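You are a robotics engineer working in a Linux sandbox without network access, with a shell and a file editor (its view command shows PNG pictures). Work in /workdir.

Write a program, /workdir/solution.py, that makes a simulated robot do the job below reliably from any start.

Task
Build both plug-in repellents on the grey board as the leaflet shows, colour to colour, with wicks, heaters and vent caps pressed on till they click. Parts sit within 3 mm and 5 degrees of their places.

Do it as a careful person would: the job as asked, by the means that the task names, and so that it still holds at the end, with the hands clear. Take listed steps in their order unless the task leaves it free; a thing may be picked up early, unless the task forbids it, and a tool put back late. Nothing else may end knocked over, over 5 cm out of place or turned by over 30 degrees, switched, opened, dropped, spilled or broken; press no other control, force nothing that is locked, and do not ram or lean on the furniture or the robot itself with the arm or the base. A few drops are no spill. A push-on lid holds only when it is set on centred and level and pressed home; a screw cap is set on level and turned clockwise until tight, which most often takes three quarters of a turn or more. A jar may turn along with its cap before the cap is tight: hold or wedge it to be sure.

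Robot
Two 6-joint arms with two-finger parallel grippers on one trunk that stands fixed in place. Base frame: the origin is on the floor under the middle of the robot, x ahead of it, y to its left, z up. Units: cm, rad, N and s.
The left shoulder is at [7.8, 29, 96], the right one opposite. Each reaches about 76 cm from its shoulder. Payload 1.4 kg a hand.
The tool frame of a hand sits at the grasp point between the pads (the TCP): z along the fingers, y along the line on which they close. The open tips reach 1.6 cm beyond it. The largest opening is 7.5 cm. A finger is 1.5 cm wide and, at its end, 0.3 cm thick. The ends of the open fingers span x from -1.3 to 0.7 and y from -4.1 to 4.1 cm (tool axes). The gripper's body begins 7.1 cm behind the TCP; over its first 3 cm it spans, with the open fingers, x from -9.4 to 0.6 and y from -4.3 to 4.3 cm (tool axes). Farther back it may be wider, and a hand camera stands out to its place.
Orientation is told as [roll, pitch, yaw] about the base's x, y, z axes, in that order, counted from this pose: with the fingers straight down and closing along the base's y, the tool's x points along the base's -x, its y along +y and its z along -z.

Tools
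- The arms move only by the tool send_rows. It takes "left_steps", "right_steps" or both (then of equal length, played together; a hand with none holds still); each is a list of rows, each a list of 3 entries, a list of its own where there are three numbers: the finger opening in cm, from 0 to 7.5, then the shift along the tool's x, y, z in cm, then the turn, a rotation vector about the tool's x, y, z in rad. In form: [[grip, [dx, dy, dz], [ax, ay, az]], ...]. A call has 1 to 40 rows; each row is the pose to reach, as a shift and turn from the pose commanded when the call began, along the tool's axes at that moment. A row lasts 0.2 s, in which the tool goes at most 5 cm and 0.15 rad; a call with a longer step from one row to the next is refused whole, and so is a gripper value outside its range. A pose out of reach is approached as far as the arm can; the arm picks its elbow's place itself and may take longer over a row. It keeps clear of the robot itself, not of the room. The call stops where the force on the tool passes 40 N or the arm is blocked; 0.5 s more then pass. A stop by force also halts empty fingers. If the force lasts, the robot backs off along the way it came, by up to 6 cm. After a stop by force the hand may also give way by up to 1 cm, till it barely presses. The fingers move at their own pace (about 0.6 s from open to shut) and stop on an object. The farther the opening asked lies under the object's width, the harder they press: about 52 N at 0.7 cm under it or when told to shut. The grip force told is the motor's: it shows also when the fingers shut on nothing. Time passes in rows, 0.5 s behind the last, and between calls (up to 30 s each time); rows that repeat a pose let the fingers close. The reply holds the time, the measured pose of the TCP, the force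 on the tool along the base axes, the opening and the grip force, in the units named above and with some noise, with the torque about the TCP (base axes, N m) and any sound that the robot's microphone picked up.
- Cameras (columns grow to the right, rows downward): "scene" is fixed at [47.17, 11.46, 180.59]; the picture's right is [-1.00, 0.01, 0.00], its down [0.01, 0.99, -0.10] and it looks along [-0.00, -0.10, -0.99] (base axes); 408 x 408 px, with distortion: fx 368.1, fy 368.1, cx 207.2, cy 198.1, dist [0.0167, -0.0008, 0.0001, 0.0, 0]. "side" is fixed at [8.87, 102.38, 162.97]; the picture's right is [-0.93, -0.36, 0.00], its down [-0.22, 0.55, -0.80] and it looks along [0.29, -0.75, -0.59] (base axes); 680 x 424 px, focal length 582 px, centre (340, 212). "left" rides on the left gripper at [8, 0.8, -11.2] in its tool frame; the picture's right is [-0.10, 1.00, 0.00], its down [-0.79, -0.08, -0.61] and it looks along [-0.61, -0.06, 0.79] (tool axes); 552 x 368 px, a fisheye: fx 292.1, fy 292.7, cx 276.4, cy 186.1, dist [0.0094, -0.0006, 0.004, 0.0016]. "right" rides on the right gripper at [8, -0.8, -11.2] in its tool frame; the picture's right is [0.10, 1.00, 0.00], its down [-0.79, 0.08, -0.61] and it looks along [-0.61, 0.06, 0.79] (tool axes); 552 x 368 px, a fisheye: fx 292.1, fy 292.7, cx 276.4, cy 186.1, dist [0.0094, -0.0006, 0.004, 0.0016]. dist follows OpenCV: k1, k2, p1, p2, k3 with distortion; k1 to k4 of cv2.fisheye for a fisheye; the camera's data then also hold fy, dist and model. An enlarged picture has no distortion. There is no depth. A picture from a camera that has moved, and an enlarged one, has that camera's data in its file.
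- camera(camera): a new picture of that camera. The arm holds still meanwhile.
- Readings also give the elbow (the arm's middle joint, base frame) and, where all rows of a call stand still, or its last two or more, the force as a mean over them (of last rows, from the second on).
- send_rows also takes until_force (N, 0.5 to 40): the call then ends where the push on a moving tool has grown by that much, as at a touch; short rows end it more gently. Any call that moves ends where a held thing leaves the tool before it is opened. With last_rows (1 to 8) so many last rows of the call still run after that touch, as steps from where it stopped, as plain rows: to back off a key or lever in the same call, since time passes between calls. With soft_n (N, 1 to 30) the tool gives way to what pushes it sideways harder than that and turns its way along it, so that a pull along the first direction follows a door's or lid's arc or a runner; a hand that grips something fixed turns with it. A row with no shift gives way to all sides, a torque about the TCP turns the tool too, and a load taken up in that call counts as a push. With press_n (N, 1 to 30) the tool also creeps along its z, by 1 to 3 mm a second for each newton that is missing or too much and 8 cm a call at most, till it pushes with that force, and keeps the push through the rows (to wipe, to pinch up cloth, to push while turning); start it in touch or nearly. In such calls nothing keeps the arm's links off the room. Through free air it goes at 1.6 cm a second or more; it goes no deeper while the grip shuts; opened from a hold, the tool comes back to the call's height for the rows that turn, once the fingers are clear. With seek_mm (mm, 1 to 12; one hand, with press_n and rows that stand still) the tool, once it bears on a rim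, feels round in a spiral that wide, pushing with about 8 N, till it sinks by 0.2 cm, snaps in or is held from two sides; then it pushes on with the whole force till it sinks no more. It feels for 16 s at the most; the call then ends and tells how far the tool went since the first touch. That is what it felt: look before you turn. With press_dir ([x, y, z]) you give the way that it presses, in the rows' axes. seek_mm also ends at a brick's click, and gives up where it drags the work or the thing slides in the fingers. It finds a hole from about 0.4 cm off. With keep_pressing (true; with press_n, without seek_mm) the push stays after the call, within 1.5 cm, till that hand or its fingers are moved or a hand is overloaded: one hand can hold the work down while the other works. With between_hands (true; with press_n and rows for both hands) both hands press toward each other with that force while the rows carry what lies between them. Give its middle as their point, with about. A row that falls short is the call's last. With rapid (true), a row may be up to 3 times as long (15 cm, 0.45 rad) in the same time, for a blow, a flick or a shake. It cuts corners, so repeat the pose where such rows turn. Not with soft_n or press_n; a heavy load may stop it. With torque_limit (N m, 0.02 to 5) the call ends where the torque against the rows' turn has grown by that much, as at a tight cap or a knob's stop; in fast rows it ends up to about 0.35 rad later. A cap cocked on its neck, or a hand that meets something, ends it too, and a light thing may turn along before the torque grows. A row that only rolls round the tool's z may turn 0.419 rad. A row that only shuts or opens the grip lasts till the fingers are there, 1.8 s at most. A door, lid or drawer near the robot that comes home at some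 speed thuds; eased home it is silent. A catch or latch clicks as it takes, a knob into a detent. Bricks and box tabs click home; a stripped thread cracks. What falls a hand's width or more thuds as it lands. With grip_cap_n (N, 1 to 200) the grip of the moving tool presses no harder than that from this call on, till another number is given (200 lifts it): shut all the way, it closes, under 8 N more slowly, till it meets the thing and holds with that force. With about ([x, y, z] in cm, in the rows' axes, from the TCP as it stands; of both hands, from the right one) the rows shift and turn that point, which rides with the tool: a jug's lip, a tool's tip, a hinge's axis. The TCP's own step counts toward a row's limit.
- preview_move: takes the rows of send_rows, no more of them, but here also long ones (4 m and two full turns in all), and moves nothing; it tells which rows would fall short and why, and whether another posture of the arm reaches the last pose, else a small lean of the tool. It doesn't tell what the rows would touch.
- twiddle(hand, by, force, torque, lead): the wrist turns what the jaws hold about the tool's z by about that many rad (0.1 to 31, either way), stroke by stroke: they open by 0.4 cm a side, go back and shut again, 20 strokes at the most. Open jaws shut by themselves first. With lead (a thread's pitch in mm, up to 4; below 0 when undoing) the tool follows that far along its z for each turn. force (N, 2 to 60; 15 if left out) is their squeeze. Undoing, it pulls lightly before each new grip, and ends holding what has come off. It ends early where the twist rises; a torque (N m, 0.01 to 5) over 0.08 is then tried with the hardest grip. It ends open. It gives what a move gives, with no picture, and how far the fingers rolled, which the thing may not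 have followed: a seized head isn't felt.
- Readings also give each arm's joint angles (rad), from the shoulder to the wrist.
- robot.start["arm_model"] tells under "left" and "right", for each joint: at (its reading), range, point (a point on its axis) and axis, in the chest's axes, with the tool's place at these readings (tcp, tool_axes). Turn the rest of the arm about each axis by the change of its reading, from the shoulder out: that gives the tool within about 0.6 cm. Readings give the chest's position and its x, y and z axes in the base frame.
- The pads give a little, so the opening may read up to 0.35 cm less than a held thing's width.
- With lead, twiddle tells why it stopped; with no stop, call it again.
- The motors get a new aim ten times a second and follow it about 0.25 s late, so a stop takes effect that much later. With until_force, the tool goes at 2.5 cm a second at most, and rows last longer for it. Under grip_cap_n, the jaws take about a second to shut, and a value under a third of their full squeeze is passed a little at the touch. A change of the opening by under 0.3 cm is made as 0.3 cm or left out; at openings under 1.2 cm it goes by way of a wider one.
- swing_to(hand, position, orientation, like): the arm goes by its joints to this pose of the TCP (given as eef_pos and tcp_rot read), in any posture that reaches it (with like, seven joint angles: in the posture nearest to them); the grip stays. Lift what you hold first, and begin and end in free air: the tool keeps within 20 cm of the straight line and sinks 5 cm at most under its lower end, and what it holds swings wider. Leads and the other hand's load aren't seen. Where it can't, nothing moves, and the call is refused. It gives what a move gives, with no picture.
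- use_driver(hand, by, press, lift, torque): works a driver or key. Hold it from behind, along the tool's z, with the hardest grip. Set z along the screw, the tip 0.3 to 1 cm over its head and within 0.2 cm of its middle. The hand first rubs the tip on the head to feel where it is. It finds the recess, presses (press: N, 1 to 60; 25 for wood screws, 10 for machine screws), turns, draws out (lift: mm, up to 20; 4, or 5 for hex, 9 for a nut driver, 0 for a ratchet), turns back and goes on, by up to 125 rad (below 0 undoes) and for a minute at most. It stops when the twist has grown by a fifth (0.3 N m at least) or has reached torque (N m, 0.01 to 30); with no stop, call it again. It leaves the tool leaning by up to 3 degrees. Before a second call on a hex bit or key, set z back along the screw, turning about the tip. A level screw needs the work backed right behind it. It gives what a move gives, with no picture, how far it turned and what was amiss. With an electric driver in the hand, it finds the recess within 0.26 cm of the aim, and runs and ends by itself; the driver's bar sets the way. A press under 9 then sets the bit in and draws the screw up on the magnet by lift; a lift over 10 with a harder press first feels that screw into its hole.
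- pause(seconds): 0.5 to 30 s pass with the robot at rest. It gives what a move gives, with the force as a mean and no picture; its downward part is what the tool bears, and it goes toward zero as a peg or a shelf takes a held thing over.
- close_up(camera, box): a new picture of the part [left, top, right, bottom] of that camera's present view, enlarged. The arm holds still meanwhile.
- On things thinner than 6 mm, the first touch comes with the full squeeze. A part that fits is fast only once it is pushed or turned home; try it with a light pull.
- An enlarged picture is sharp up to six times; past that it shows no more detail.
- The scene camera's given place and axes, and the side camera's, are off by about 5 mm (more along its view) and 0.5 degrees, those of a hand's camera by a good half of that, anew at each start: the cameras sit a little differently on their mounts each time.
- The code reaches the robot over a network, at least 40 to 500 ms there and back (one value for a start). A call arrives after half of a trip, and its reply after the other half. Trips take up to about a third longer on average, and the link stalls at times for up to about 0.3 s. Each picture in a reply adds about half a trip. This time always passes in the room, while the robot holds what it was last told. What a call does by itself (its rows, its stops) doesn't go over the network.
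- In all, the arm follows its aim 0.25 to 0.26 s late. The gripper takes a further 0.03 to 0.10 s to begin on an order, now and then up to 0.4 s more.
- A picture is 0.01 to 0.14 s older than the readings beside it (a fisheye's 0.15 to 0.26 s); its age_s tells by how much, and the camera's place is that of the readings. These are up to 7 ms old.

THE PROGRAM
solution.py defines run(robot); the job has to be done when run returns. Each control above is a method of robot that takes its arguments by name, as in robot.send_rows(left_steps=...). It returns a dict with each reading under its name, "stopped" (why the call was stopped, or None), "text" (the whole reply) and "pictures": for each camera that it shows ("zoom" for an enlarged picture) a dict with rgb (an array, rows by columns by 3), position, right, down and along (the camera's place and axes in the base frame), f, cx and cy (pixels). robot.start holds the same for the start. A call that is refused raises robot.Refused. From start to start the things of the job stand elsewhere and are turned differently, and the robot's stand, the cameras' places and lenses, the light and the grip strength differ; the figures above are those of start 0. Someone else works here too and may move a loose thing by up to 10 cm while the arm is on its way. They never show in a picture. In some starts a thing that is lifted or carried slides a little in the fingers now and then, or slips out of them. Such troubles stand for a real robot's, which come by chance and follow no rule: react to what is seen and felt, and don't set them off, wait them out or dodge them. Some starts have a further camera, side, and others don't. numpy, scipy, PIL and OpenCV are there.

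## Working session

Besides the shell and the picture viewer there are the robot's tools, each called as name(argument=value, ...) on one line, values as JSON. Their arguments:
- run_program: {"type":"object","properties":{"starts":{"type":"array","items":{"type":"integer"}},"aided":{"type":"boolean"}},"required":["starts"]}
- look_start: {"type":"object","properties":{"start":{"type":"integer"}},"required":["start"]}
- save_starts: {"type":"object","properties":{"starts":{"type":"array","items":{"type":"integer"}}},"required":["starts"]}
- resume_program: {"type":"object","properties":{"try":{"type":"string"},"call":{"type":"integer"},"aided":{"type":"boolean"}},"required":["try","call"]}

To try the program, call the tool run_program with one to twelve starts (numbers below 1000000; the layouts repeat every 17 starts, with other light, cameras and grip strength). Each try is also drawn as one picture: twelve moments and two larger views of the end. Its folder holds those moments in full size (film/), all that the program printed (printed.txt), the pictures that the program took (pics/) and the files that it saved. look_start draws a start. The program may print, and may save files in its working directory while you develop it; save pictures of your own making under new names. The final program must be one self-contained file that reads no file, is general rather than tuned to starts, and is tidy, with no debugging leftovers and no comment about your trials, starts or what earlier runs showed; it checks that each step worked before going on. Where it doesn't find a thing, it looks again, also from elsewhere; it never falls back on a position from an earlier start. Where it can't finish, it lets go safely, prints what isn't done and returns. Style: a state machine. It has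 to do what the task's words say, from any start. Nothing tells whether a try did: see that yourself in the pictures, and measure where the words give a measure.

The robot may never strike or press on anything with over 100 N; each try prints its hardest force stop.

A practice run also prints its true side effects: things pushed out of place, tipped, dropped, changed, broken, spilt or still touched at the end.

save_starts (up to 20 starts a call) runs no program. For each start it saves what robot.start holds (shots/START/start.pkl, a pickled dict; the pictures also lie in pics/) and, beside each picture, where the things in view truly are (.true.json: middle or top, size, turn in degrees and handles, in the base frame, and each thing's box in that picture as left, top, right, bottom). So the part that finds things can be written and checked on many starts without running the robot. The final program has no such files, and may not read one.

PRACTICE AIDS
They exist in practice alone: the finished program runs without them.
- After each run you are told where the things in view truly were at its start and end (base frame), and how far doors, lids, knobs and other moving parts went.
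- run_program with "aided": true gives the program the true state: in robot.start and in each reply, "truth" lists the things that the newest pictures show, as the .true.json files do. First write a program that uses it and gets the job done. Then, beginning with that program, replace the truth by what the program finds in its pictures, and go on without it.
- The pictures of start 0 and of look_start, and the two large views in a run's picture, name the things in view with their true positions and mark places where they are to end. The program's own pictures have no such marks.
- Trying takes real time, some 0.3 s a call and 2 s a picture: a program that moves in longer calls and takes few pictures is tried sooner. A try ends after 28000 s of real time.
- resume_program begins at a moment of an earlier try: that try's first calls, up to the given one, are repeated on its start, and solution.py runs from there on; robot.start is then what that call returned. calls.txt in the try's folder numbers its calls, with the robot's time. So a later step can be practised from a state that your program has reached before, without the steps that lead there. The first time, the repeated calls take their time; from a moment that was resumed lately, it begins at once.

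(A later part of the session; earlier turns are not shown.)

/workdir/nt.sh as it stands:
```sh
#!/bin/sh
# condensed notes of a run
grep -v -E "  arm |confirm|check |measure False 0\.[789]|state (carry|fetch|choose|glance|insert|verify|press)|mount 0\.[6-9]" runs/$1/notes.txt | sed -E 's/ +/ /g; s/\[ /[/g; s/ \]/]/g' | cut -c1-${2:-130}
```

run_program(starts=[215,213,193,1061,1018,1021,1070,1017])

```text
start 215: the program ran to its end; ended at 498 s after 273 calls; force stops 0; side effects: none; picture: runs/033_start215/film.png
truly, at the start (base frame, cm): repellent board middle [49.8, 13.5, 77.2], turned 117.0 degrees; refill bottle middle [71.1, 29.4, 76.7], turned -127.0 degrees; refill bottle middle [47.0, -23.2, 76.7], turned -6.0 degrees; wick plug middle [77.5, 21.2, 75.1], turned 134.0 degrees; orange heater middle [69.7, 17.4, 79.7], turned -140.0 degrees; orange vent cap middle [72.3, 39.2, 74.8], turned -130.0 degrees; wick plug middle [26.9, 3.3, 75.1], turned 131.0 degrees; blue heater middle [38.5, -3.1, 79.7], turned -126.0 degrees; blue vent cap middle [30.2, -11.2, 74.8], turned 94.0 degrees; parts block middle [35.9, -1.3, 76.3], turned -126.0 degrees; pink gift box lid flap middle [10.0, -31.5, 74.1], turned to 0.0 degrees (shut 90.0, open 0.0); leaflet middle [69.9, -6.2, 87.3], turned -135.0 degrees; pink gift box right lid wing middle [11.2, -44.8, 74.1], turned to 0.0 degrees (shut 90.0, open 0.0)
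truly, at the end (base frame, cm): repellent board middle [49.8, 13.5, 77.2], turned 117.0 degrees; refill bottle middle [54.0, 9.6, 77.9], turned 172.0 degrees; refill bottle middle [49.1, 19.2, 77.9], turned 1.0 degrees; wick plug middle [54.0, 9.6, 79.4], turned 123.0 degrees; orange heater middle [52.1, 8.6, 81.4], turned 118.0 degrees; orange vent cap middle [54.1, 9.6, 84.3], turned -150.0 degrees; wick plug middle [49.1, 19.2, 79.4], turned 102.0 degrees; blue heater middle [47.1, 18.3, 81.4], turned 116.0 degrees; blue vent cap middle [49.1, 19.2, 84.3], turned 143.0 degrees; leaflet middle [11.4, -65.1, 87.3], turned -135.0 degrees; pink gift box right back ear middle [5.1, -52.3, 74.1], turned to 0.0 degrees (shut 90.0, open 0.0); pink gift box right lid wing middle [11.2, -44.8, 74.1], turned to 0.0 degrees (shut 90.0, open 0.0); pink gift box back wall middle [-2.8, -44.3, 74.1], turned to -0.0 degrees (shut 90.0, open 0.0); pink gift box right side middle [-1.8, -59.2, 74.1], turned to 0.0 degrees (shut 90.0, open 0.0); pink gift box lid middle [3.7, -37.7, 74.1], turned to 0.0 degrees (shut 90.0, open 0.0); pink gift box middle [-9.8, -51.2, 74.1], turned -45.0 degrees
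truly, parts that move: pink gift box lid flap turns from 90 (shut) to 0 (open) degrees: 0 at the start, 0 to 0 on the way, 0 at the end; pink gift box right lid wing turns from 90 (shut) to 0 (open) degrees: 0 at the start, 0 to 0 on the way, 0 at the end; pink gift box right side turns from 90 (shut) to 0 (open) degrees: 0 at the start, 0 to 0 on the way, 0 at the end; pink gift box front wall turns from 90 (shut) to 0 (open) degrees: -0 at the start, -0 to -0 on the way, -0 at the end; pink gift box left side turns from 90 (shut) to 0 (open) degrees: 0 at the start, 0 to 0 on the way, 0 at the end; pink gift box right back ear turns from 90 (shut) to 0 (open) degrees: 0 at the start, 0 to 0 on the way, 0 at the end; pink gift box back wall turns from 90 (shut) to 0 (open) degrees: -0 at the start, -0 to -0 on the way, -0 at the end; pink gift box lid turns from 90 (shut) to 0 (open) degrees: 0 at the start, 0 to 0 on the way, 0 at the end
Trouble: the fingers don't get down to the wick
Both repellents are built.

start 213: the program ran to its end; ended at 492 s after 252 calls; force stops 0; side effects: none; picture: runs/033_start213/film.png
truly, at the start (base frame, cm): repellent board middle [47.6, 0.5, 77.2], turned -79.0 degrees; refill bottle middle [32.4, 30.7, 76.7], turned 143.0 degrees; refill bottle middle [71.8, -27.9, 76.7], turned -148.0 degrees; wick plug middle [60.3, 30.2, 75.1], turned -111.0 degrees; orange heater middle [49.5, 24.1, 79.7], turned -75.0 degrees; orange vent cap middle [51.8, 38.8, 74.8], turned -121.0 degrees; wick plug middle [46.1, -37.7, 75.1], turned 163.0 degrees; blue heater middle [46.1, -20.8, 79.7], turned -114.0 degrees; blue vent cap middle [34.4, -7.5, 74.8], turned 54.0 degrees; parts block middle [43.2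, -19.5, 76.3], turned -114.0 degrees; parts block middle [46.4, 23.2, 76.3], turned -75.0 degrees; leaflet middle [69.0, -2.1, 87.3], turned -92.0 degrees
truly, at the end (base frame, cm): repellent board middle [47.6, 0.5, 77.2], turned -79.0 degrees; refill bottle middle [44.6, 5.6, 77.9], turned 109.0 degrees; refill bottle middle [46.6, -5.3, 77.9], turned -180.0 degrees; wick plug middle [46.6, -5.3, 79.4], turned 162.0 degrees; orange heater middle [46.8, 6.0, 81.4], turned -79.0 degrees; orange vent cap middle [44.6, 5.5, 84.3], turned -123.0 degrees; wick plug middle [44.6, 5.6, 79.4], turned 176.0 degrees; blue heater middle [48.9, -4.9, 81.4], turned -79.0 degrees; blue vent cap middle [46.7, -5.3, 84.3], turned -4.0 degrees
truly, parts that move: pink gift box lid flap turns from 90 (shut) to 0 (open) degrees: 0 at the start, 0 to 0 on the way, 0 at the end; pink gift box right lid wing turns from 90 (shut) to 0 (open) degrees: 0 at the start, 0 to 0 on the way, 0 at the end; pink gift box lid turns from 90 (shut) to 0 (open) degrees: 0 at the start, 0 to 0 on the way, 0 at the end; pink gift box left lid wing turns from 90 (shut) to 0 (open) degrees: 0 at the start, 0 to 0 on the way, 0 at the end; pink gift box back wall turns from 90 (shut) to 0 (open) degrees: -0 at the start, -0 to -0 on the way, -0 at the end; pink gift box right back ear turns from 90 (shut) to 0 (open) degrees: 0 at the start, 0 to 0 on the way, 0 at the end
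Trouble: the wick slipped in the fingers
Trouble: the fingers missed the cap
Both repellents are built.

start 193: the program ran to its end; ended at 352 s after 220 calls; force stops 0; side effects: none; picture: runs/033_start193/film.png
truly, at the start (base frame, cm): repellent board middle [54.0, 16.8, 77.2], turned -76.0 degrees; refill bottle middle [51.0, 46.0, 76.7], turned -59.0 degrees; refill bottle middle [53.9, -14.1, 76.7], turned -79.0 degrees; wick plug middle [40.8, 7.9, 75.1], turned 1.0 degrees; orange heater middle [53.0, 37.1, 79.7], turned -97.0 degrees; orange vent cap middle [37.7, 27.0, 74.8], turned -173.0 degrees; wick plug middle [64.6, -27.4, 75.1], turned -174.0 degrees; blue heater middle [56.1, -3.5, 79.7], turned -92.0 degrees; blue vent cap middle [41.3, -14.0, 74.8], turned -37.0 degrees; parts block middle [52.9, -3.4, 76.3], turned -92.0 degrees; parts block middle [49.8, 37.5, 76.3], turned -97.0 degrees
truly, at the end (base frame, cm): repellent board middle [54.0, 16.8, 77.2], turned -76.0 degrees; refill bottle middle [50.9, 21.7, 77.9], turned -44.0 degrees; refill bottle middle [53.5, 11.0, 77.9], turned -75.0 degrees; wick plug middle [53.5, 11.0, 79.4], turned -128.0 degrees; orange heater middle [52.9, 22.3, 81.4], turned -76.0 degrees; orange vent cap middle [50.7, 21.7, 84.3], turned -159.0 degrees; wick plug middle [50.9, 21.7, 79.4], turned -81.0 degrees; blue heater middle [55.5, 11.6, 81.4], turned -76.0 degrees; blue vent cap middle [53.4, 11.0, 84.3], turned 0.0 degrees
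truly, parts that move: pink gift box lid flap turns from 90 (shut) to 0 (open) degrees: 0 at the start, 0 to 0 on the way, 0 at the end; pink gift box lid turns from 90 (shut) to 0 (open) degrees: 0 at the start, 0 to 0 on the way, 0 at the end; pink gift box right lid wing turns from 90 (shut) to 0 (open) degrees: 0 at the start, 0 to 0 on the way, 0 at the end; pink gift box left lid wing turns from 90 (shut) to 0 (open) degrees: 0 at the start, 0 to 0 on the way, 0 at the end; pink gift box right back ear turns from 90 (shut) to 0 (open) degrees: 0 at the start, 0 to 0 on the way, 0 at the end; pink gift box back wall turns from 90 (shut) to 0 (open) degrees: -0 at the start, -0 to -0 on the way, -0 at the end
Both repellents are built.

start 1061: the program ran to its end; ended at 497 s after 253 calls; force stops 0; side effects: none; picture: runs/033_start1061/film.png
truly, at the start (base frame, cm): repellent board middle [57.3, 0.4, 77.2], turned -77.0 degrees; refill bottle middle [50.4, 32.8, 76.7], turned -42.0 degrees; refill bottle middle [42.8, -10.5, 76.7], turned -66.0 degrees; wick plug middle [42.6, 3.8, 75.1], turned -122.0 degrees; orange heater middle [57.5, 19.0, 79.7], turned -90.0 degrees; orange vent cap middle [66.1, 33.0, 74.8], turned -25.0 degrees; wick plug middle [44.7, -26.0, 75.1], turned 145.0 degrees; blue heater middle [61.9, -19.6, 79.7], turned -80.0 degrees; blue vent cap middle [55.0, -31.0, 74.8], turned -93.0 degrees; parts block middle [54.3, 19.1, 76.3], turned -90.0 degrees; parts block middle [58.8, -20.1, 76.3], turned -80.0 degrees
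truly, at the end (base frame, cm): repellent board middle [57.3, 0.4, 77.2], turned -77.0 degrees; refill bottle middle [54.3, 5.3, 77.9], turned -29.0 degrees; refill bottle middle [56.6, -5.3, 77.9], turned -82.0 degrees; wick plug middle [54.3, 5.3, 79.4], turned -134.0 degrees; orange heater middle [56.3, 5.9, 81.4], turned -78.0 degrees; orange vent cap middle [54.2, 5.4, 84.3], turned -53.0 degrees; wick plug middle [56.6, -5.3, 79.4], turned 35.0 degrees; blue heater middle [58.8, -4.9, 81.4], turned -76.0 degrees; blue vent cap middle [56.6, -5.4, 84.3], turned -40.0 degrees
truly, parts that move: pink gift box lid flap turns from 90 (shut) to 0 (open) degrees: 0 at the start, 0 to 0 on the way, 0 at the end; pink gift box left lid wing turns from 90 (shut) to 0 (open) degrees: 0 at the start, 0 to 0 on the way, 0 at the end; pink gift box lid turns from 90 (shut) to 0 (open) degrees: 0 at the start, 0 to 0 on the way, 0 at the end; pink gift box right lid wing turns from 90 (shut) to 0 (open) degrees: 0 at the start, 0 to 0 on the way, 0 at the end
Trouble: the bottle slipped in the fingers
Trouble: the bottle does not sit on its place
Trouble: the bottle does not sit on its place
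Trouble: the fingers missed the wick
Trouble: the wick is not where it was
Both repellents are built.

start 1018: the program ran to its end; ended at 536 s after 260 calls; force stops 0; side effects: none; picture: runs/033_start1018/film.png
truly, at the start (base frame, cm): repellent board middle [45.2, 4.1, 77.2], turned -95.0 degrees; refill bottle middle [32.3, 37.0, 76.7], turned -166.0 degrees; refill bottle middle [41.4, -22.1, 76.7], turned 104.0 degrees; wick plug middle [48.0, 33.8, 75.1], turned 147.0 degrees; orange heater middle [45.9, 24.8, 79.7], turned -97.0 degrees; orange vent cap middle [29.2, 28.9, 74.8], turned -109.0 degrees; wick plug middle [47.3, -29.5, 75.1], turned 90.0 degrees; blue heater middle [47.3, -14.5, 79.7], turned -89.0 degrees; blue vent cap middle [31.8, -4.7, 74.8], turned 24.0 degrees; pink gift box left lid wing middle [29.0, -63.8, 74.1], turned to 0.0 degrees (shut 90.0, open 0.0); pink gift box lid flap middle [39.3, -55.2, 74.1], turned to 0.0 degrees (shut 90.0, open 0.0); pink gift box lid middle [39.3, -64.0, 74.1], turned to 0.0 degrees (shut 90.0, open 0.0); parts block middle [42.7, 25.2, 76.3], turned -97.0 degrees; pink gift box left back ear middle [28.0, -73.4, 74.1], turned to 0.0 degrees (shut 90.0, open 0.0); pink gift box back wall middle [39.3, -73.3, 74.1], turned to -0.0 degrees (shut 90.0, open 0.0); pink gift box right lid wing middle [49.6, -63.8, 74.1], turned to 0.0 degrees (shut 90.0, open 0.0)
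truly, at the end (base frame, cm): repellent board middle [45.2, 4.1, 77.2], turned -95.0 degrees; refill bottle middle [43.8, 9.8, 77.9], turned 129.0 degrees; refill bottle middle [42.8, -1.2, 77.9], turned 39.0 degrees; wick plug middle [42.8, -1.2, 79.4], turned 33.0 degrees; orange heater middle [45.9, 9.6, 81.4], turned -95.0 degrees; orange vent cap middle [43.7, 9.8, 84.3], turned 148.0 degrees; wick plug middle [43.8, 9.8, 79.4], turned -72.0 degrees; blue heater middle [44.9, -1.4, 81.4], turned -95.0 degrees; blue vent cap middle [42.7, -1.2, 84.3], turned 47.0 degrees; pink gift box left lid wing middle [29.0, -63.8, 74.1], turned to 0.0 degrees (shut 90.0, open 0.0)
truly, parts that move: pink gift box left lid wing turns from 90 (shut) to 0 (open) degrees: 0 at the start, 0 to 0 on the way, 0 at the end; pink gift box lid flap turns from 90 (shut) to 0 (open) degrees: 0 at the start, 0 to 0 on the way, 0 at the end; pink gift box lid turns from 90 (shut) to 0 (open) degrees: 0 at the start, 0 to 0 on the way, 0 at the end; pink gift box left back ear turns from 90 (shut) to 0 (open) degrees: 0 at the start, 0 to 0 on the way, 0 at the end; pink gift box back wall turns from 90 (shut) to 0 (open) degrees: -0 at the start, -0 to -0 on the way, -0 at the end; pink gift box right lid wing turns from 90 (shut) to 0 (open) degrees: 0 at the start, 0 to 0 on the way, 0 at the end; pink gift box left side turns from 90 (shut) to 0 (open) degrees: 0 at the start, 0 to 0 on the way, 0 at the end; pink gift box right back ear turns from 90 (shut) to 0 (open) degrees: 0 at the start, 0 to 0 on the way, 0 at the end
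Trouble: the wick slipped in the fingers
Trouble: the wick is not where it was
Trouble: the wick slipped in the fingers
Trouble: the cap slipped in the fingers
Both repellents are built.

start 1021: the program ran to its end; ended at 410 s after 220 calls; force stops 0; side effects: none; picture: runs/033_start1021/film.png
truly, at the start (base frame, cm): repellent board middle [53.5, 15.6, 77.2], turned -92.0 degrees; refill bottle middle [43.3, 54.4, 76.7], turned 77.0 degrees; refill bottle middle [37.0, 19.3, 76.7], turned -115.0 degrees; wick plug middle [37.8, 29.8, 75.1], turned 42.0 degrees; orange heater middle [55.5, 33.4, 79.7], turned -90.0 degrees; orange vent cap middle [51.2, 43.1, 74.8], turned -133.0 degrees; wick plug middle [54.5, -25.8, 75.1], turned -142.0 degrees; blue heater middle [56.3, -2.5, 79.7], turned -85.0 degrees; blue vent cap middle [38.6, 7.9, 74.8], turned -50.0 degrees; parts block middle [52.3, 33.4, 76.3], turned -90.0 degrees; parts block middle [53.1, -2.8, 76.3], turned -85.0 degrees; leaflet middle [74.4, 15.4, 87.3], turned -88.0 degrees
truly, at the end (base frame, cm): repellent board middle [53.5, 15.6, 77.2], turned -92.0 degrees; refill bottle middle [51.9, 21.2, 77.9], turned 45.0 degrees; refill bottle middle [51.4, 10.2, 77.9], turned -97.0 degrees; wick plug middle [51.9, 21.2, 79.4], turned -130.0 degrees; orange heater middle [54.0, 21.1, 81.4], turned -93.0 degrees; orange vent cap middle [51.8, 21.2, 84.3], turned -166.0 degrees; wick plug middle [51.4, 10.2, 79.4], turned -130.0 degrees; blue heater middle [53.5, 10.1, 81.4], turned -92.0 degrees; blue vent cap middle [51.3, 10.1, 84.3], turned -8.0 degrees
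truly, parts that move: pink gift box lid flap turns from 90 (shut) to 0 (open) degrees: 0 at the start, 0 to 0 on the way, 0 at the end; pink gift box right lid wing turns from 90 (shut) to 0 (open) degrees: 0 at the start, 0 to 0 on the way, 0 at the end; pink gift box lid turns from 90 (shut) to 0 (open) degrees: 0 at the start, 0 to 0 on the way, 0 at the end; pink gift box left lid wing turns from 90 (shut) to 0 (open) degrees: 0 at the start, 0 to 0 on the way, 0 at the end; pink gift box back wall turns from 90 (shut) to 0 (open) degrees: -0 at the start, -0 to -0 on the way, -0 at the end; pink gift box right back ear turns from 90 (shut) to 0 (open) degrees: 0 at the start, 0 to 0 on the way, 0 at the end
Both repellents are built.

start 1070: the program ran to its end; ended at 445 s after 227 calls; force stops 0; side effects: none; picture: runs/033_start1070/film.png
truly, at the start (base frame, cm): repellent board middle [47.9, 16.9, 77.2], turned -3.0 degrees; refill bottle middle [43.2, 48.6, 76.7], turned -122.0 degrees; refill bottle middle [55.6, -23.8, 76.7], turned 116.0 degrees; wick plug middle [41.9, 4.5, 75.1], turned 75.0 degrees; orange heater middle [59.0, 34.1, 79.7], turned -63.0 degrees; orange vent cap middle [67.8, 44.7, 74.8], turned 151.0 degrees; wick plug middle [53.2, -16.0, 75.1], turned -111.0 degrees; blue heater middle [61.4, -3.8, 79.7], turned -114.0 degrees; blue vent cap middle [42.2, -13.9, 74.8], turned 177.0 degrees; pink gift box left lid wing middle [44.0, -58.8, 74.1], turned to 0.0 degrees (shut 90.0, open 0.0); pink gift box lid flap middle [54.3, -50.2, 74.1], turned to 0.0 degrees (shut 90.0, open 0.0); pink gift box left back ear middle [43.0, -68.4, 74.1], turned to 0.0 degrees (shut 90.0, open 0.0); pink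 gift box lid middle [54.3, -59.0, 74.1], turned to 0.0 degrees (shut 90.0, open 0.0); parts block middle [56.1, 32.6, 76.3], turned -63.0 degrees
truly, at the end (base frame, cm): repellent board middle [47.9, 16.9, 77.2], turned -3.0 degrees; refill bottle middle [53.3, 14.5, 77.9], turned 124.0 degrees; refill bottle middle [42.4, 15.2, 77.9], turned -175.0 degrees; wick plug middle [42.4, 15.2, 79.4], turned -47.0 degrees; orange heater middle [42.4, 17.4, 81.4], turned -3.0 degrees; orange vent cap middle [42.3, 15.2, 84.3], turned 118.0 degrees; wick plug middle [53.3, 14.5, 79.4], turned -116.0 degrees; blue heater middle [53.4, 16.8, 81.4], turned -3.0 degrees; blue vent cap middle [53.3, 14.6, 84.3], turned -147.0 degrees
truly, parts that move: pink gift box left lid wing turns from 90 (shut) to 0 (open) degrees: 0 at the start, 0 to 0 on the way, 0 at the end; pink gift box lid flap turns from 90 (shut) to 0 (open) degrees: 0 at the start, 0 to 0 on the way, 0 at the end; pink gift box left back ear turns from 90 (shut) to 0 (open) degrees: 0 at the start, 0 to 0 on the way, 0 at the end; pink gift box lid turns from 90 (shut) to 0 (open) degrees: 0 at the start, 0 to 0 on the way, 0 at the end; pink gift box right lid wing turns from 90 (shut) to 0 (open) degrees: 0 at the start, 0 to 0 on the way, 0 at the end; pink gift box back wall turns from 90 (shut) to 0 (open) degrees: -0 at the start, -0 to -0 on the way, -0 at the end
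Both repellents are built.

start 1017: the program ran to its end; ended at 479 s after 241 calls; force stops 0; side effects: none; picture: runs/033_start1017/film.png
truly, at the start (base frame, cm): repellent board middle [54.6, 7.8, 77.2], turned -90.0 degrees; refill bottle middle [51.6, 33.6, 76.7], turned -178.0 degrees; refill bottle middle [52.3, -28.1, 76.7], turned -141.0 degrees; wick plug middle [61.9, 31.8, 75.1], turned 152.0 degrees; orange heater middle [50.7, 24.0, 79.7], turned -94.0 degrees; orange vent cap middle [65.5, 40.4, 74.8], turned -58.0 degrees; wick plug middle [41.0, 3.6, 75.1], turned 73.0 degrees; blue heater middle [56.2, -14.3, 79.7], turned -87.0 degrees; blue vent cap middle [39.4, -9.6, 74.8], turned -30.0 degrees; parts block middle [53.0, -14.4, 76.3], turned -87.0 degrees; parts block middle [47.5, 24.2, 76.3], turned -94.0 degrees
truly, at the end (base frame, cm): repellent board middle [54.6, 7.8, 77.2], turned -90.0 degrees; refill bottle middle [52.7, 13.2, 77.9], turned -166.0 degrees; refill bottle middle [52.7, 2.2, 77.9], turned -132.0 degrees; wick plug middle [52.7, 13.2, 79.4], turned -95.0 degrees; orange heater middle [54.8, 13.2, 81.4], turned -89.0 degrees; orange vent cap middle [52.6, 13.2, 84.3], turned -116.0 degrees; wick plug middle [52.7, 2.2, 79.4], turned 150.0 degrees; blue heater middle [54.8, 2.3, 81.4], turned -90.0 degrees; blue vent cap middle [52.6, 2.3, 84.3], turned -10.0 degrees
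truly, parts that move: pink gift box lid flap turns from 90 (shut) to 0 (open) degrees: 0 at the start, 0 to 0 on the way, 0 at the end; pink gift box lid turns from 90 (shut) to 0 (open) degrees: 0 at the start, 0 to 0 on the way, 0 at the end; pink gift box right lid wing turns from 90 (shut) to 0 (open) degrees: 0 at the start, 0 to 0 on the way, 0 at the end; pink gift box left lid wing turns from 90 (shut) to 0 (open) degrees: 0 at the start, 0 to 0 on the way, 0 at the end
Trouble: the cap slipped in the fingers
Both repellents are built.
```

```bash
cd /workdir && cp -r src src_033; for s in 1061 1018; do echo "== $s"; ./nt.sh 033_start$s 135 | grep -B3 -A7 TROUBLE | grep -v -E "state (recover|survey)|^--" | head -44; done
```

```text
== 1061
[34 64s 238] sight bottle False 0.85 [-0.38 -0.48 0.11] [1.15 -0.5 -0.01] [0.02 0.01 1.]
[36 68s 245] down None [-0.06 -0.01 0.06] [-0.2 0.3 0.9]
[37 70s 253] gripped 3.38 29.5 [0.09 0.09 0.02]
[39 75s 277] TROUBLE the bottle slipped in the fingers
[42 77s 285] sight board False 0.8 [0.19 0.16 -0.1] [-0.57 0.51 0.16] [0.01 -0.01 1.]
[42 77s 286] measure False 0.23
[42 77s 286] measure False 0.15
[42 77s 286] measure False 0.1
[42 77s 287] measure False 0.39
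[42 77s 287] measure False 0.21
[43 77s 296] measure True 0.31
[43 77s 297] measure True 0.17
[43 77s 297] seated [0. -0. 0.32] [0. 0. 0.] 0.0
[43 77s 297] TROUBLE the bottle does not sit on its place
[47 89s 326] choose ('bottle', 'blue') [48.34 -0.34 75.77] [4.7] ('right', 1.55, True)
[49 99s 349] sight bottle True 0.95 [-0.34 -0.24 0.13] [-0.01 0.05 -0.15] [1. -0. 0.]
[51 103s 359] down None [-0.01 0.05 -0.01] [-0.7 0.3 0.1]
[52 105s 364] gripped 1.52 25.8 [-0.05 0. 0.09]
[55 112s 400] sight board False 0.92 [0.4 0.16 -0.07] [-0.23 0.09 0.05] [0. -0. 1.]
[68 130s 498] measure False 0.19
[69 130s 507] measure True 0.56
[69 130s 507] seated [0.06 -0.05 0.37] [0.26 0.15 0.] 0.08
[69 130s 507] TROUBLE the bottle does not sit on its place
[73 143s 537] choose ('bottle', 'blue') [57.03 -5.16 78.27] [2.3] ('right', 3.5, True)
[75 151s 560] sight bottle False 0.79 [-0.24 -0.32 -0.51] [1.87 -0.15 -0.02] [0.02 0.02 1.]
[77 154s 570] down None [0.01 -0.02 -0.01] [0. 0. 0.6]
[78 156s 578] gripped 3.38 29.6 [0.01 0.08 0.11]
[81 159s 598] sight board False 0.82 [0.21 0.29 0.09] [-1.61 0.37 -0.06] [0.03 -0.01 1.]
[90 179s 687] sight wick False 0.91 [-0.19 -0.22 -0.14] [-0.02 -0.02 0.04] [-1. -0. 0.]
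[92 182s 697] down None [-0.02 -0.03 -0.01] [-1.7 -0.5 0.7]
[93 184s 702] gripped 0.0 37.2 [-0.09 -0.08 0.12]
[94 185s 705] TROUBLE the fingers missed the wick
[98 192s 736] choose ('wick', 'orange') [43. 4.12 75.15] [6.3, 4.5, 7.2, 6.6] ('left', 2.3, True)
[100 206s 776] sight wick False 0.76 [-0.69 0.51 -0.28] [0.92 -0.57 -0.81] [1. -0. 0.02]
[102 210s 786] down None [0.01 -0. -0.05] [-0.2 0.4 0.6]
[103 212s 792] gripped 2.2 30.8 [0.14 0.09 0.03]
[106 218s 826] sight board False 0.9 [0.35 -0.59 0.36] [-0.24 -0.23 -1.45] [0. 0. 1.]
[125 247s 957] seated [0.03 0.06 -0.03] [0.17 -0.4 -0.] 0.09
[126 247s 965] choose ('wick', 'blue') [44.92 -19.89 75.15] [7.4] ('right', 2.3, False)
[129 266s 1012] sight wick False 0.2 [-0.62 -0.36 -0.56] [-1.01 -0.72 -1.22] [1. 0. 0.02]
[129 266s 1012] TROUBLE the wick is not where it was
[133 275s 1042] choose ('wick', 'blue') [44.6 -20. 75.15] [4.5] ('right', 2.3, True)
[135 283s 1068] sight wick True 0.77 [-0.16 0.1 0.04] [-0.15 -0.03 0.12] [1. 0. 0.]
[137 292s 1090] down None [-0.03 0.05 -0.06] [-1.6 0.1 0.2]
== 1018
[51 94s 382] sight wick False 0.87 [-0.29 -0.22 -0.18] [0.04 0. 0.04] [1. 0. -0.]
[53 97s 389] down None [0.12 0.03 0.1] [0.4 0. 0.6]
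[54 99s 394] gripped 2.18 29.6 [-0.04 -0.12 -0.01]
[55 101s 402] TROUBLE the wick slipped in the fingers
[60 109s 445] choose ('wick', 'orange') [46.5 -28.66 75.05] [6.1, 2.7, 5.9, 2.5] ('right', 2.3, True)
[62 124s 476] sight wick True 0.94 [-0.27 0.27 0.01] [11.4 -0.1 4.58] [-1. -0.01 0.]
[62 124s 481] choose ('wick', 'blue') [46.5 -28.66 75.15] [6.2, 3.6, 5.9, 3.3] ('right', 2.3, True)
[64 137s 516] sight wick False 0.39 [0.05 2.22 3.04] [0.3 0. -0.66] [1. 0. -0.01]
[64 137s 516] TROUBLE the wick is not where it was
[69 145s 561] choose ('wick', 'orange') [44.97 -20.21 75.02] [6.2, 5.7, 5.9, 5.7] ('right', 0.7, True)
[71 161s 595] sight wick True 0.91 [-0.04 -0.06 0.29] [6.25 8.57 -1.03] [-0.94 0.34 -0.01]
[71 161s 603] choose ('wick', 'orange') [44.97 -20.21 75.08] [6.2, 6.0, 5.8, 6.3] ('right', 2.3, False)
[73 172s 633] sight wick False 0.88 [0.04 -0.06 0.08] [0.03 0.04 0.11] [-1. -0. -0.]
[75 175s 642] down None [0.01 -0.01 0.06] [0.6 -0.5 -0.2]
[116 263s 1015] sight wick False 0.86 [0.08 0.4 -0.21] [-0.1 -0.15 0.06] [-1. 0. 0.]
[118 266s 1022] down None [0.03 -0.04 0.] [-0.4 -0.4 1.1]
[119 268s 1029] gripped 2.22 30.8 [-0.03 -0.02 0.09]
[121 273s 1055] TROUBLE the wick slipped in the fingers
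[126 281s 1093] choose ('wick', 'blue') [25.11 -1.47 75.04] [1.5] ('left', 2.3, True)
[128 293s 1121] sight wick True 0.73 [-0.37 -0.83 0.45] [-11.35 2.19 -2.47] [1. 0. -0.01]
[128 293s 1122] choose ('wick', 'blue') [25.11 -1.47 75.15] [2.2] ('left', 2.3, True)
[130 302s 1144] sight wick False 0.78 [-0.13 -0.04 0.03] [0.29 -0.06 -0.2] [1. -0. 0.01]
[132 306s 1152] down None [-0.06 0.07 -0.02] [-0.5 0.6 1.]
[206 430s 1635] down None [-0.01 -0.07 -0.11] [-0.1 -0.8 0.7]
[207 432s 1641] gripped 4.06 30.9 [0.03 0.09 0.17]
[209 436s 1658] HEARD thud
[209 436s 1658] TROUBLE the cap slipped in the fingers
[214 444s 1680] choose ('cap', 'blue') [30.15 -1.14 74.85] [0.5, 0.4] ('right', 4.2, True)
[216 454s 1701] sight cap True 0.88 [0.17 -0.04 0.04] [-0. 0.01 -0.] [-0. 0. 1.]
[218 458s 1710] down None [-0.05 0.07 -0.05] [-0.5 -0.4 0.9]
[219 460s 1715] gripped 4.13 30.3 [-0.05 0.08 0.15]
[222 464s 1730] sight board False 0.88 [0.22 -0.14 0.03] [0.13 -0.15 0.08] [-0. 0. 1.]
```

```bash
cd /workdir && for s in 1017 213 215; do echo "== $s"; ./nt.sh 033_start$s 135 | grep -B3 -A6 TROUBLE | grep -v -E "state (recover|survey)|^--" | head -18; done; grep -h "too wide" runs/033*/notes.txt
```

```text
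== 1017
[205 395s 1680] sight cap False 0.85 [0.29 0.21 0.05] [0.26 -0.17 0.01] [0. 0. 1.]
[207 399s 1687] down None [-0.03 0.08 -0.] [0.5 -1. 0.7]
[208 401s 1692] gripped 4.09 27.0 [0.08 0.06 0.11]
[210 406s 1710] TROUBLE the cap slipped in the fingers
[215 414s 1734] choose ('cap', 'orange') [63.01 24.77 74.85] [1.1] ('left', 4.2, True)
[217 422s 1763] sight cap True 0.73 [-0.16 -0.16 -0.1] [0.06 0.14 0.01] [-0. 0. 1.]
[219 436s 1791] down None [-0.02 0.07 -0.11] [0.6 -0.9 -0.3]
[220 438s 1797] gripped 4.03 25.9 [0.13 0.01 0.16]
== 213
[105 202s 816] down None [-0.02 -0.1 0.03] [1.8 -0.7 0.5]
[106 203s 821] gripped 2.23 29.4 [0.1 0.07 0.1]
[108 211s 857] HEARD thud
[108 211s 857] TROUBLE the wick slipped in the fingers
[113 220s 888] choose ('wick', 'blue') [32.3 4.37 75.05] [1.4] ('right', 2.3, True)
[115 230s 912] sight wick True 0.89 [-0.07 0.71 -0.03] [10.14 -0.25 1.56] [1. 0.01 0.02]
[115 230s 913] choose ('wick', 'blue') [32.3 4.37 75.15] [2.3] ('right', 2.3, True)
[117 234s 927] sight wick False 0.89 [0.11 -0.02 0.01] [0.38 -0.02 -0.18] [1. -0. -0.01]
[194 356s 1421] sight cap False 0.81 [-0.19 0.04 -0.23] [0.23 -0.16 0.] [0. 0. 1.]
[196 359s 1428] down None [-0.06 0.02 -0.04] [-0.1 0.3 1.2]
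[197 361s 1434] gripped 0.0 17.1 [-0.01 -0.03 0.12]
[198 363s 1436] TROUBLE the fingers missed the cap
[202 369s 1455] choose ('cap', 'blue') [33.95 -5.79 74.85] [0.4, 0.4] ('right', 4.2, True)
[204 377s 1472] sight cap False 0.8 [-0.28 -0. -0.06] [0.03 0.25 0.01] [-0. 0. 1.]
[206 380s 1479] down None [0.09 -0.09 -0.08] [-0.6 0.2 0.8]
[207 382s 1484] gripped 4.12 27.5 [0.05 -0.07 0.05]
== 215
[128 254s 1111] sight wick True 0.87 [-0.04 0.95 0.82] [-1. -0.18 3.55] [-1. -0. 0.02]
[130 256s 1118] sight wick False 0.8 [-0.29 0.22 -0.06] [0.39 0.1 0.46] [-1. -0. -0.01]
[134 261s 1138] down None [0.41 -0.38 -0.59] [-2.3 -4.3 11.3]
[134 261s 1138] TROUBLE the fingers don't get down to the wick
[138 269s 1177] choose ('wick', 'orange') [26.53 -5.42 75.15] [6.9] ('right', 2.3, False)
[141 284s 1221] sight wick False 0.75 [-1.13 0.99 -0.39] [2.69 1.04 -3.61] [1. 0. -0.05]
[143 286s 1226] sight wick False 0.81 [-0.26 -0. 0.01] [0.39 0.13 -0.16] [1. 0. -0.01]
[145 289s 1233] down None [-0.11 -0.02 0.02] [-0.2 -0.8 0.2]
```

```bash
cd /workdir && ls && cat build.sh && wc -l src/*.py && diff -r src src_033 && echo same
```

```text
__pycache__
ba.py
build.sh
c1.py
c2.py
c3.py
dv.py
e1.py
e2.py
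e3.py
e40.py
e41.py
e42.py
e43.py
ed.py
g1.py
h_dev.py
h_survey.py
k1.py
k10.py
k11.py
k12.py
k13.py
k14.py
k15.py
k16.py
k17.py
k18.py
k2.py
k3.py
k4.py
k5.py
k6.py
k7.py
k8.py
k9.py
lay.py
m.png
m1.py
m2.py
m3.py
mont.py
nt.sh
o1.txt
o2.txt
p1.py
p2.py
p3.py
p4.py
p5.py
p6.py
p7.py
p8.py
pics
pm.py
q1.py
q2.py
q3.py
q4.py
q5.py
q6.py
q7.py
runs
shots
sn.py
solution.py
src
src_025
src_026
src_033
st.py
start0
t1.py
t2.py
t3.py
t4.py
t5.py
t6.py
top.py
tr.py
v
w1.py
w2.py
w3.py
x1.py
x2.py
x3.py
x4.py
x5.py
x6.py
x7.py
#!/bin/sh
# ./build.sh | ./build.sh final | ./build.sh FOLDER CALL [experiment.py]
cd /workdir
if [ "$1" = final ]; then cat src/*.py | grep -v '# DEV$' > solution.py
elif [ "$1" = exp ]; then (cat src/*.py h_dev.py; echo "RESUME = None"; cat $2) > solution.py
elif [ -n "$1" ]; then (cat src/*.py h_dev.py; echo "RESUME = ('$1', $2)"; [ -n "$3" ] && cat $3) > solution.py
else (cat src/*.py h_dev.py; echo "RESUME = None") > solution.py; fi
python3 -m py_compile solution.py
   196 src/a_base.py
   110 src/b_shape.py
   193 src/c_view.py
   230 src/d_parts.py
   159 src/e_find.py
   282 src/f_plan.py
   233 src/g_arm.py
   214 src/h_room.py
   517 src/i_job.py
  2134 total
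same
```

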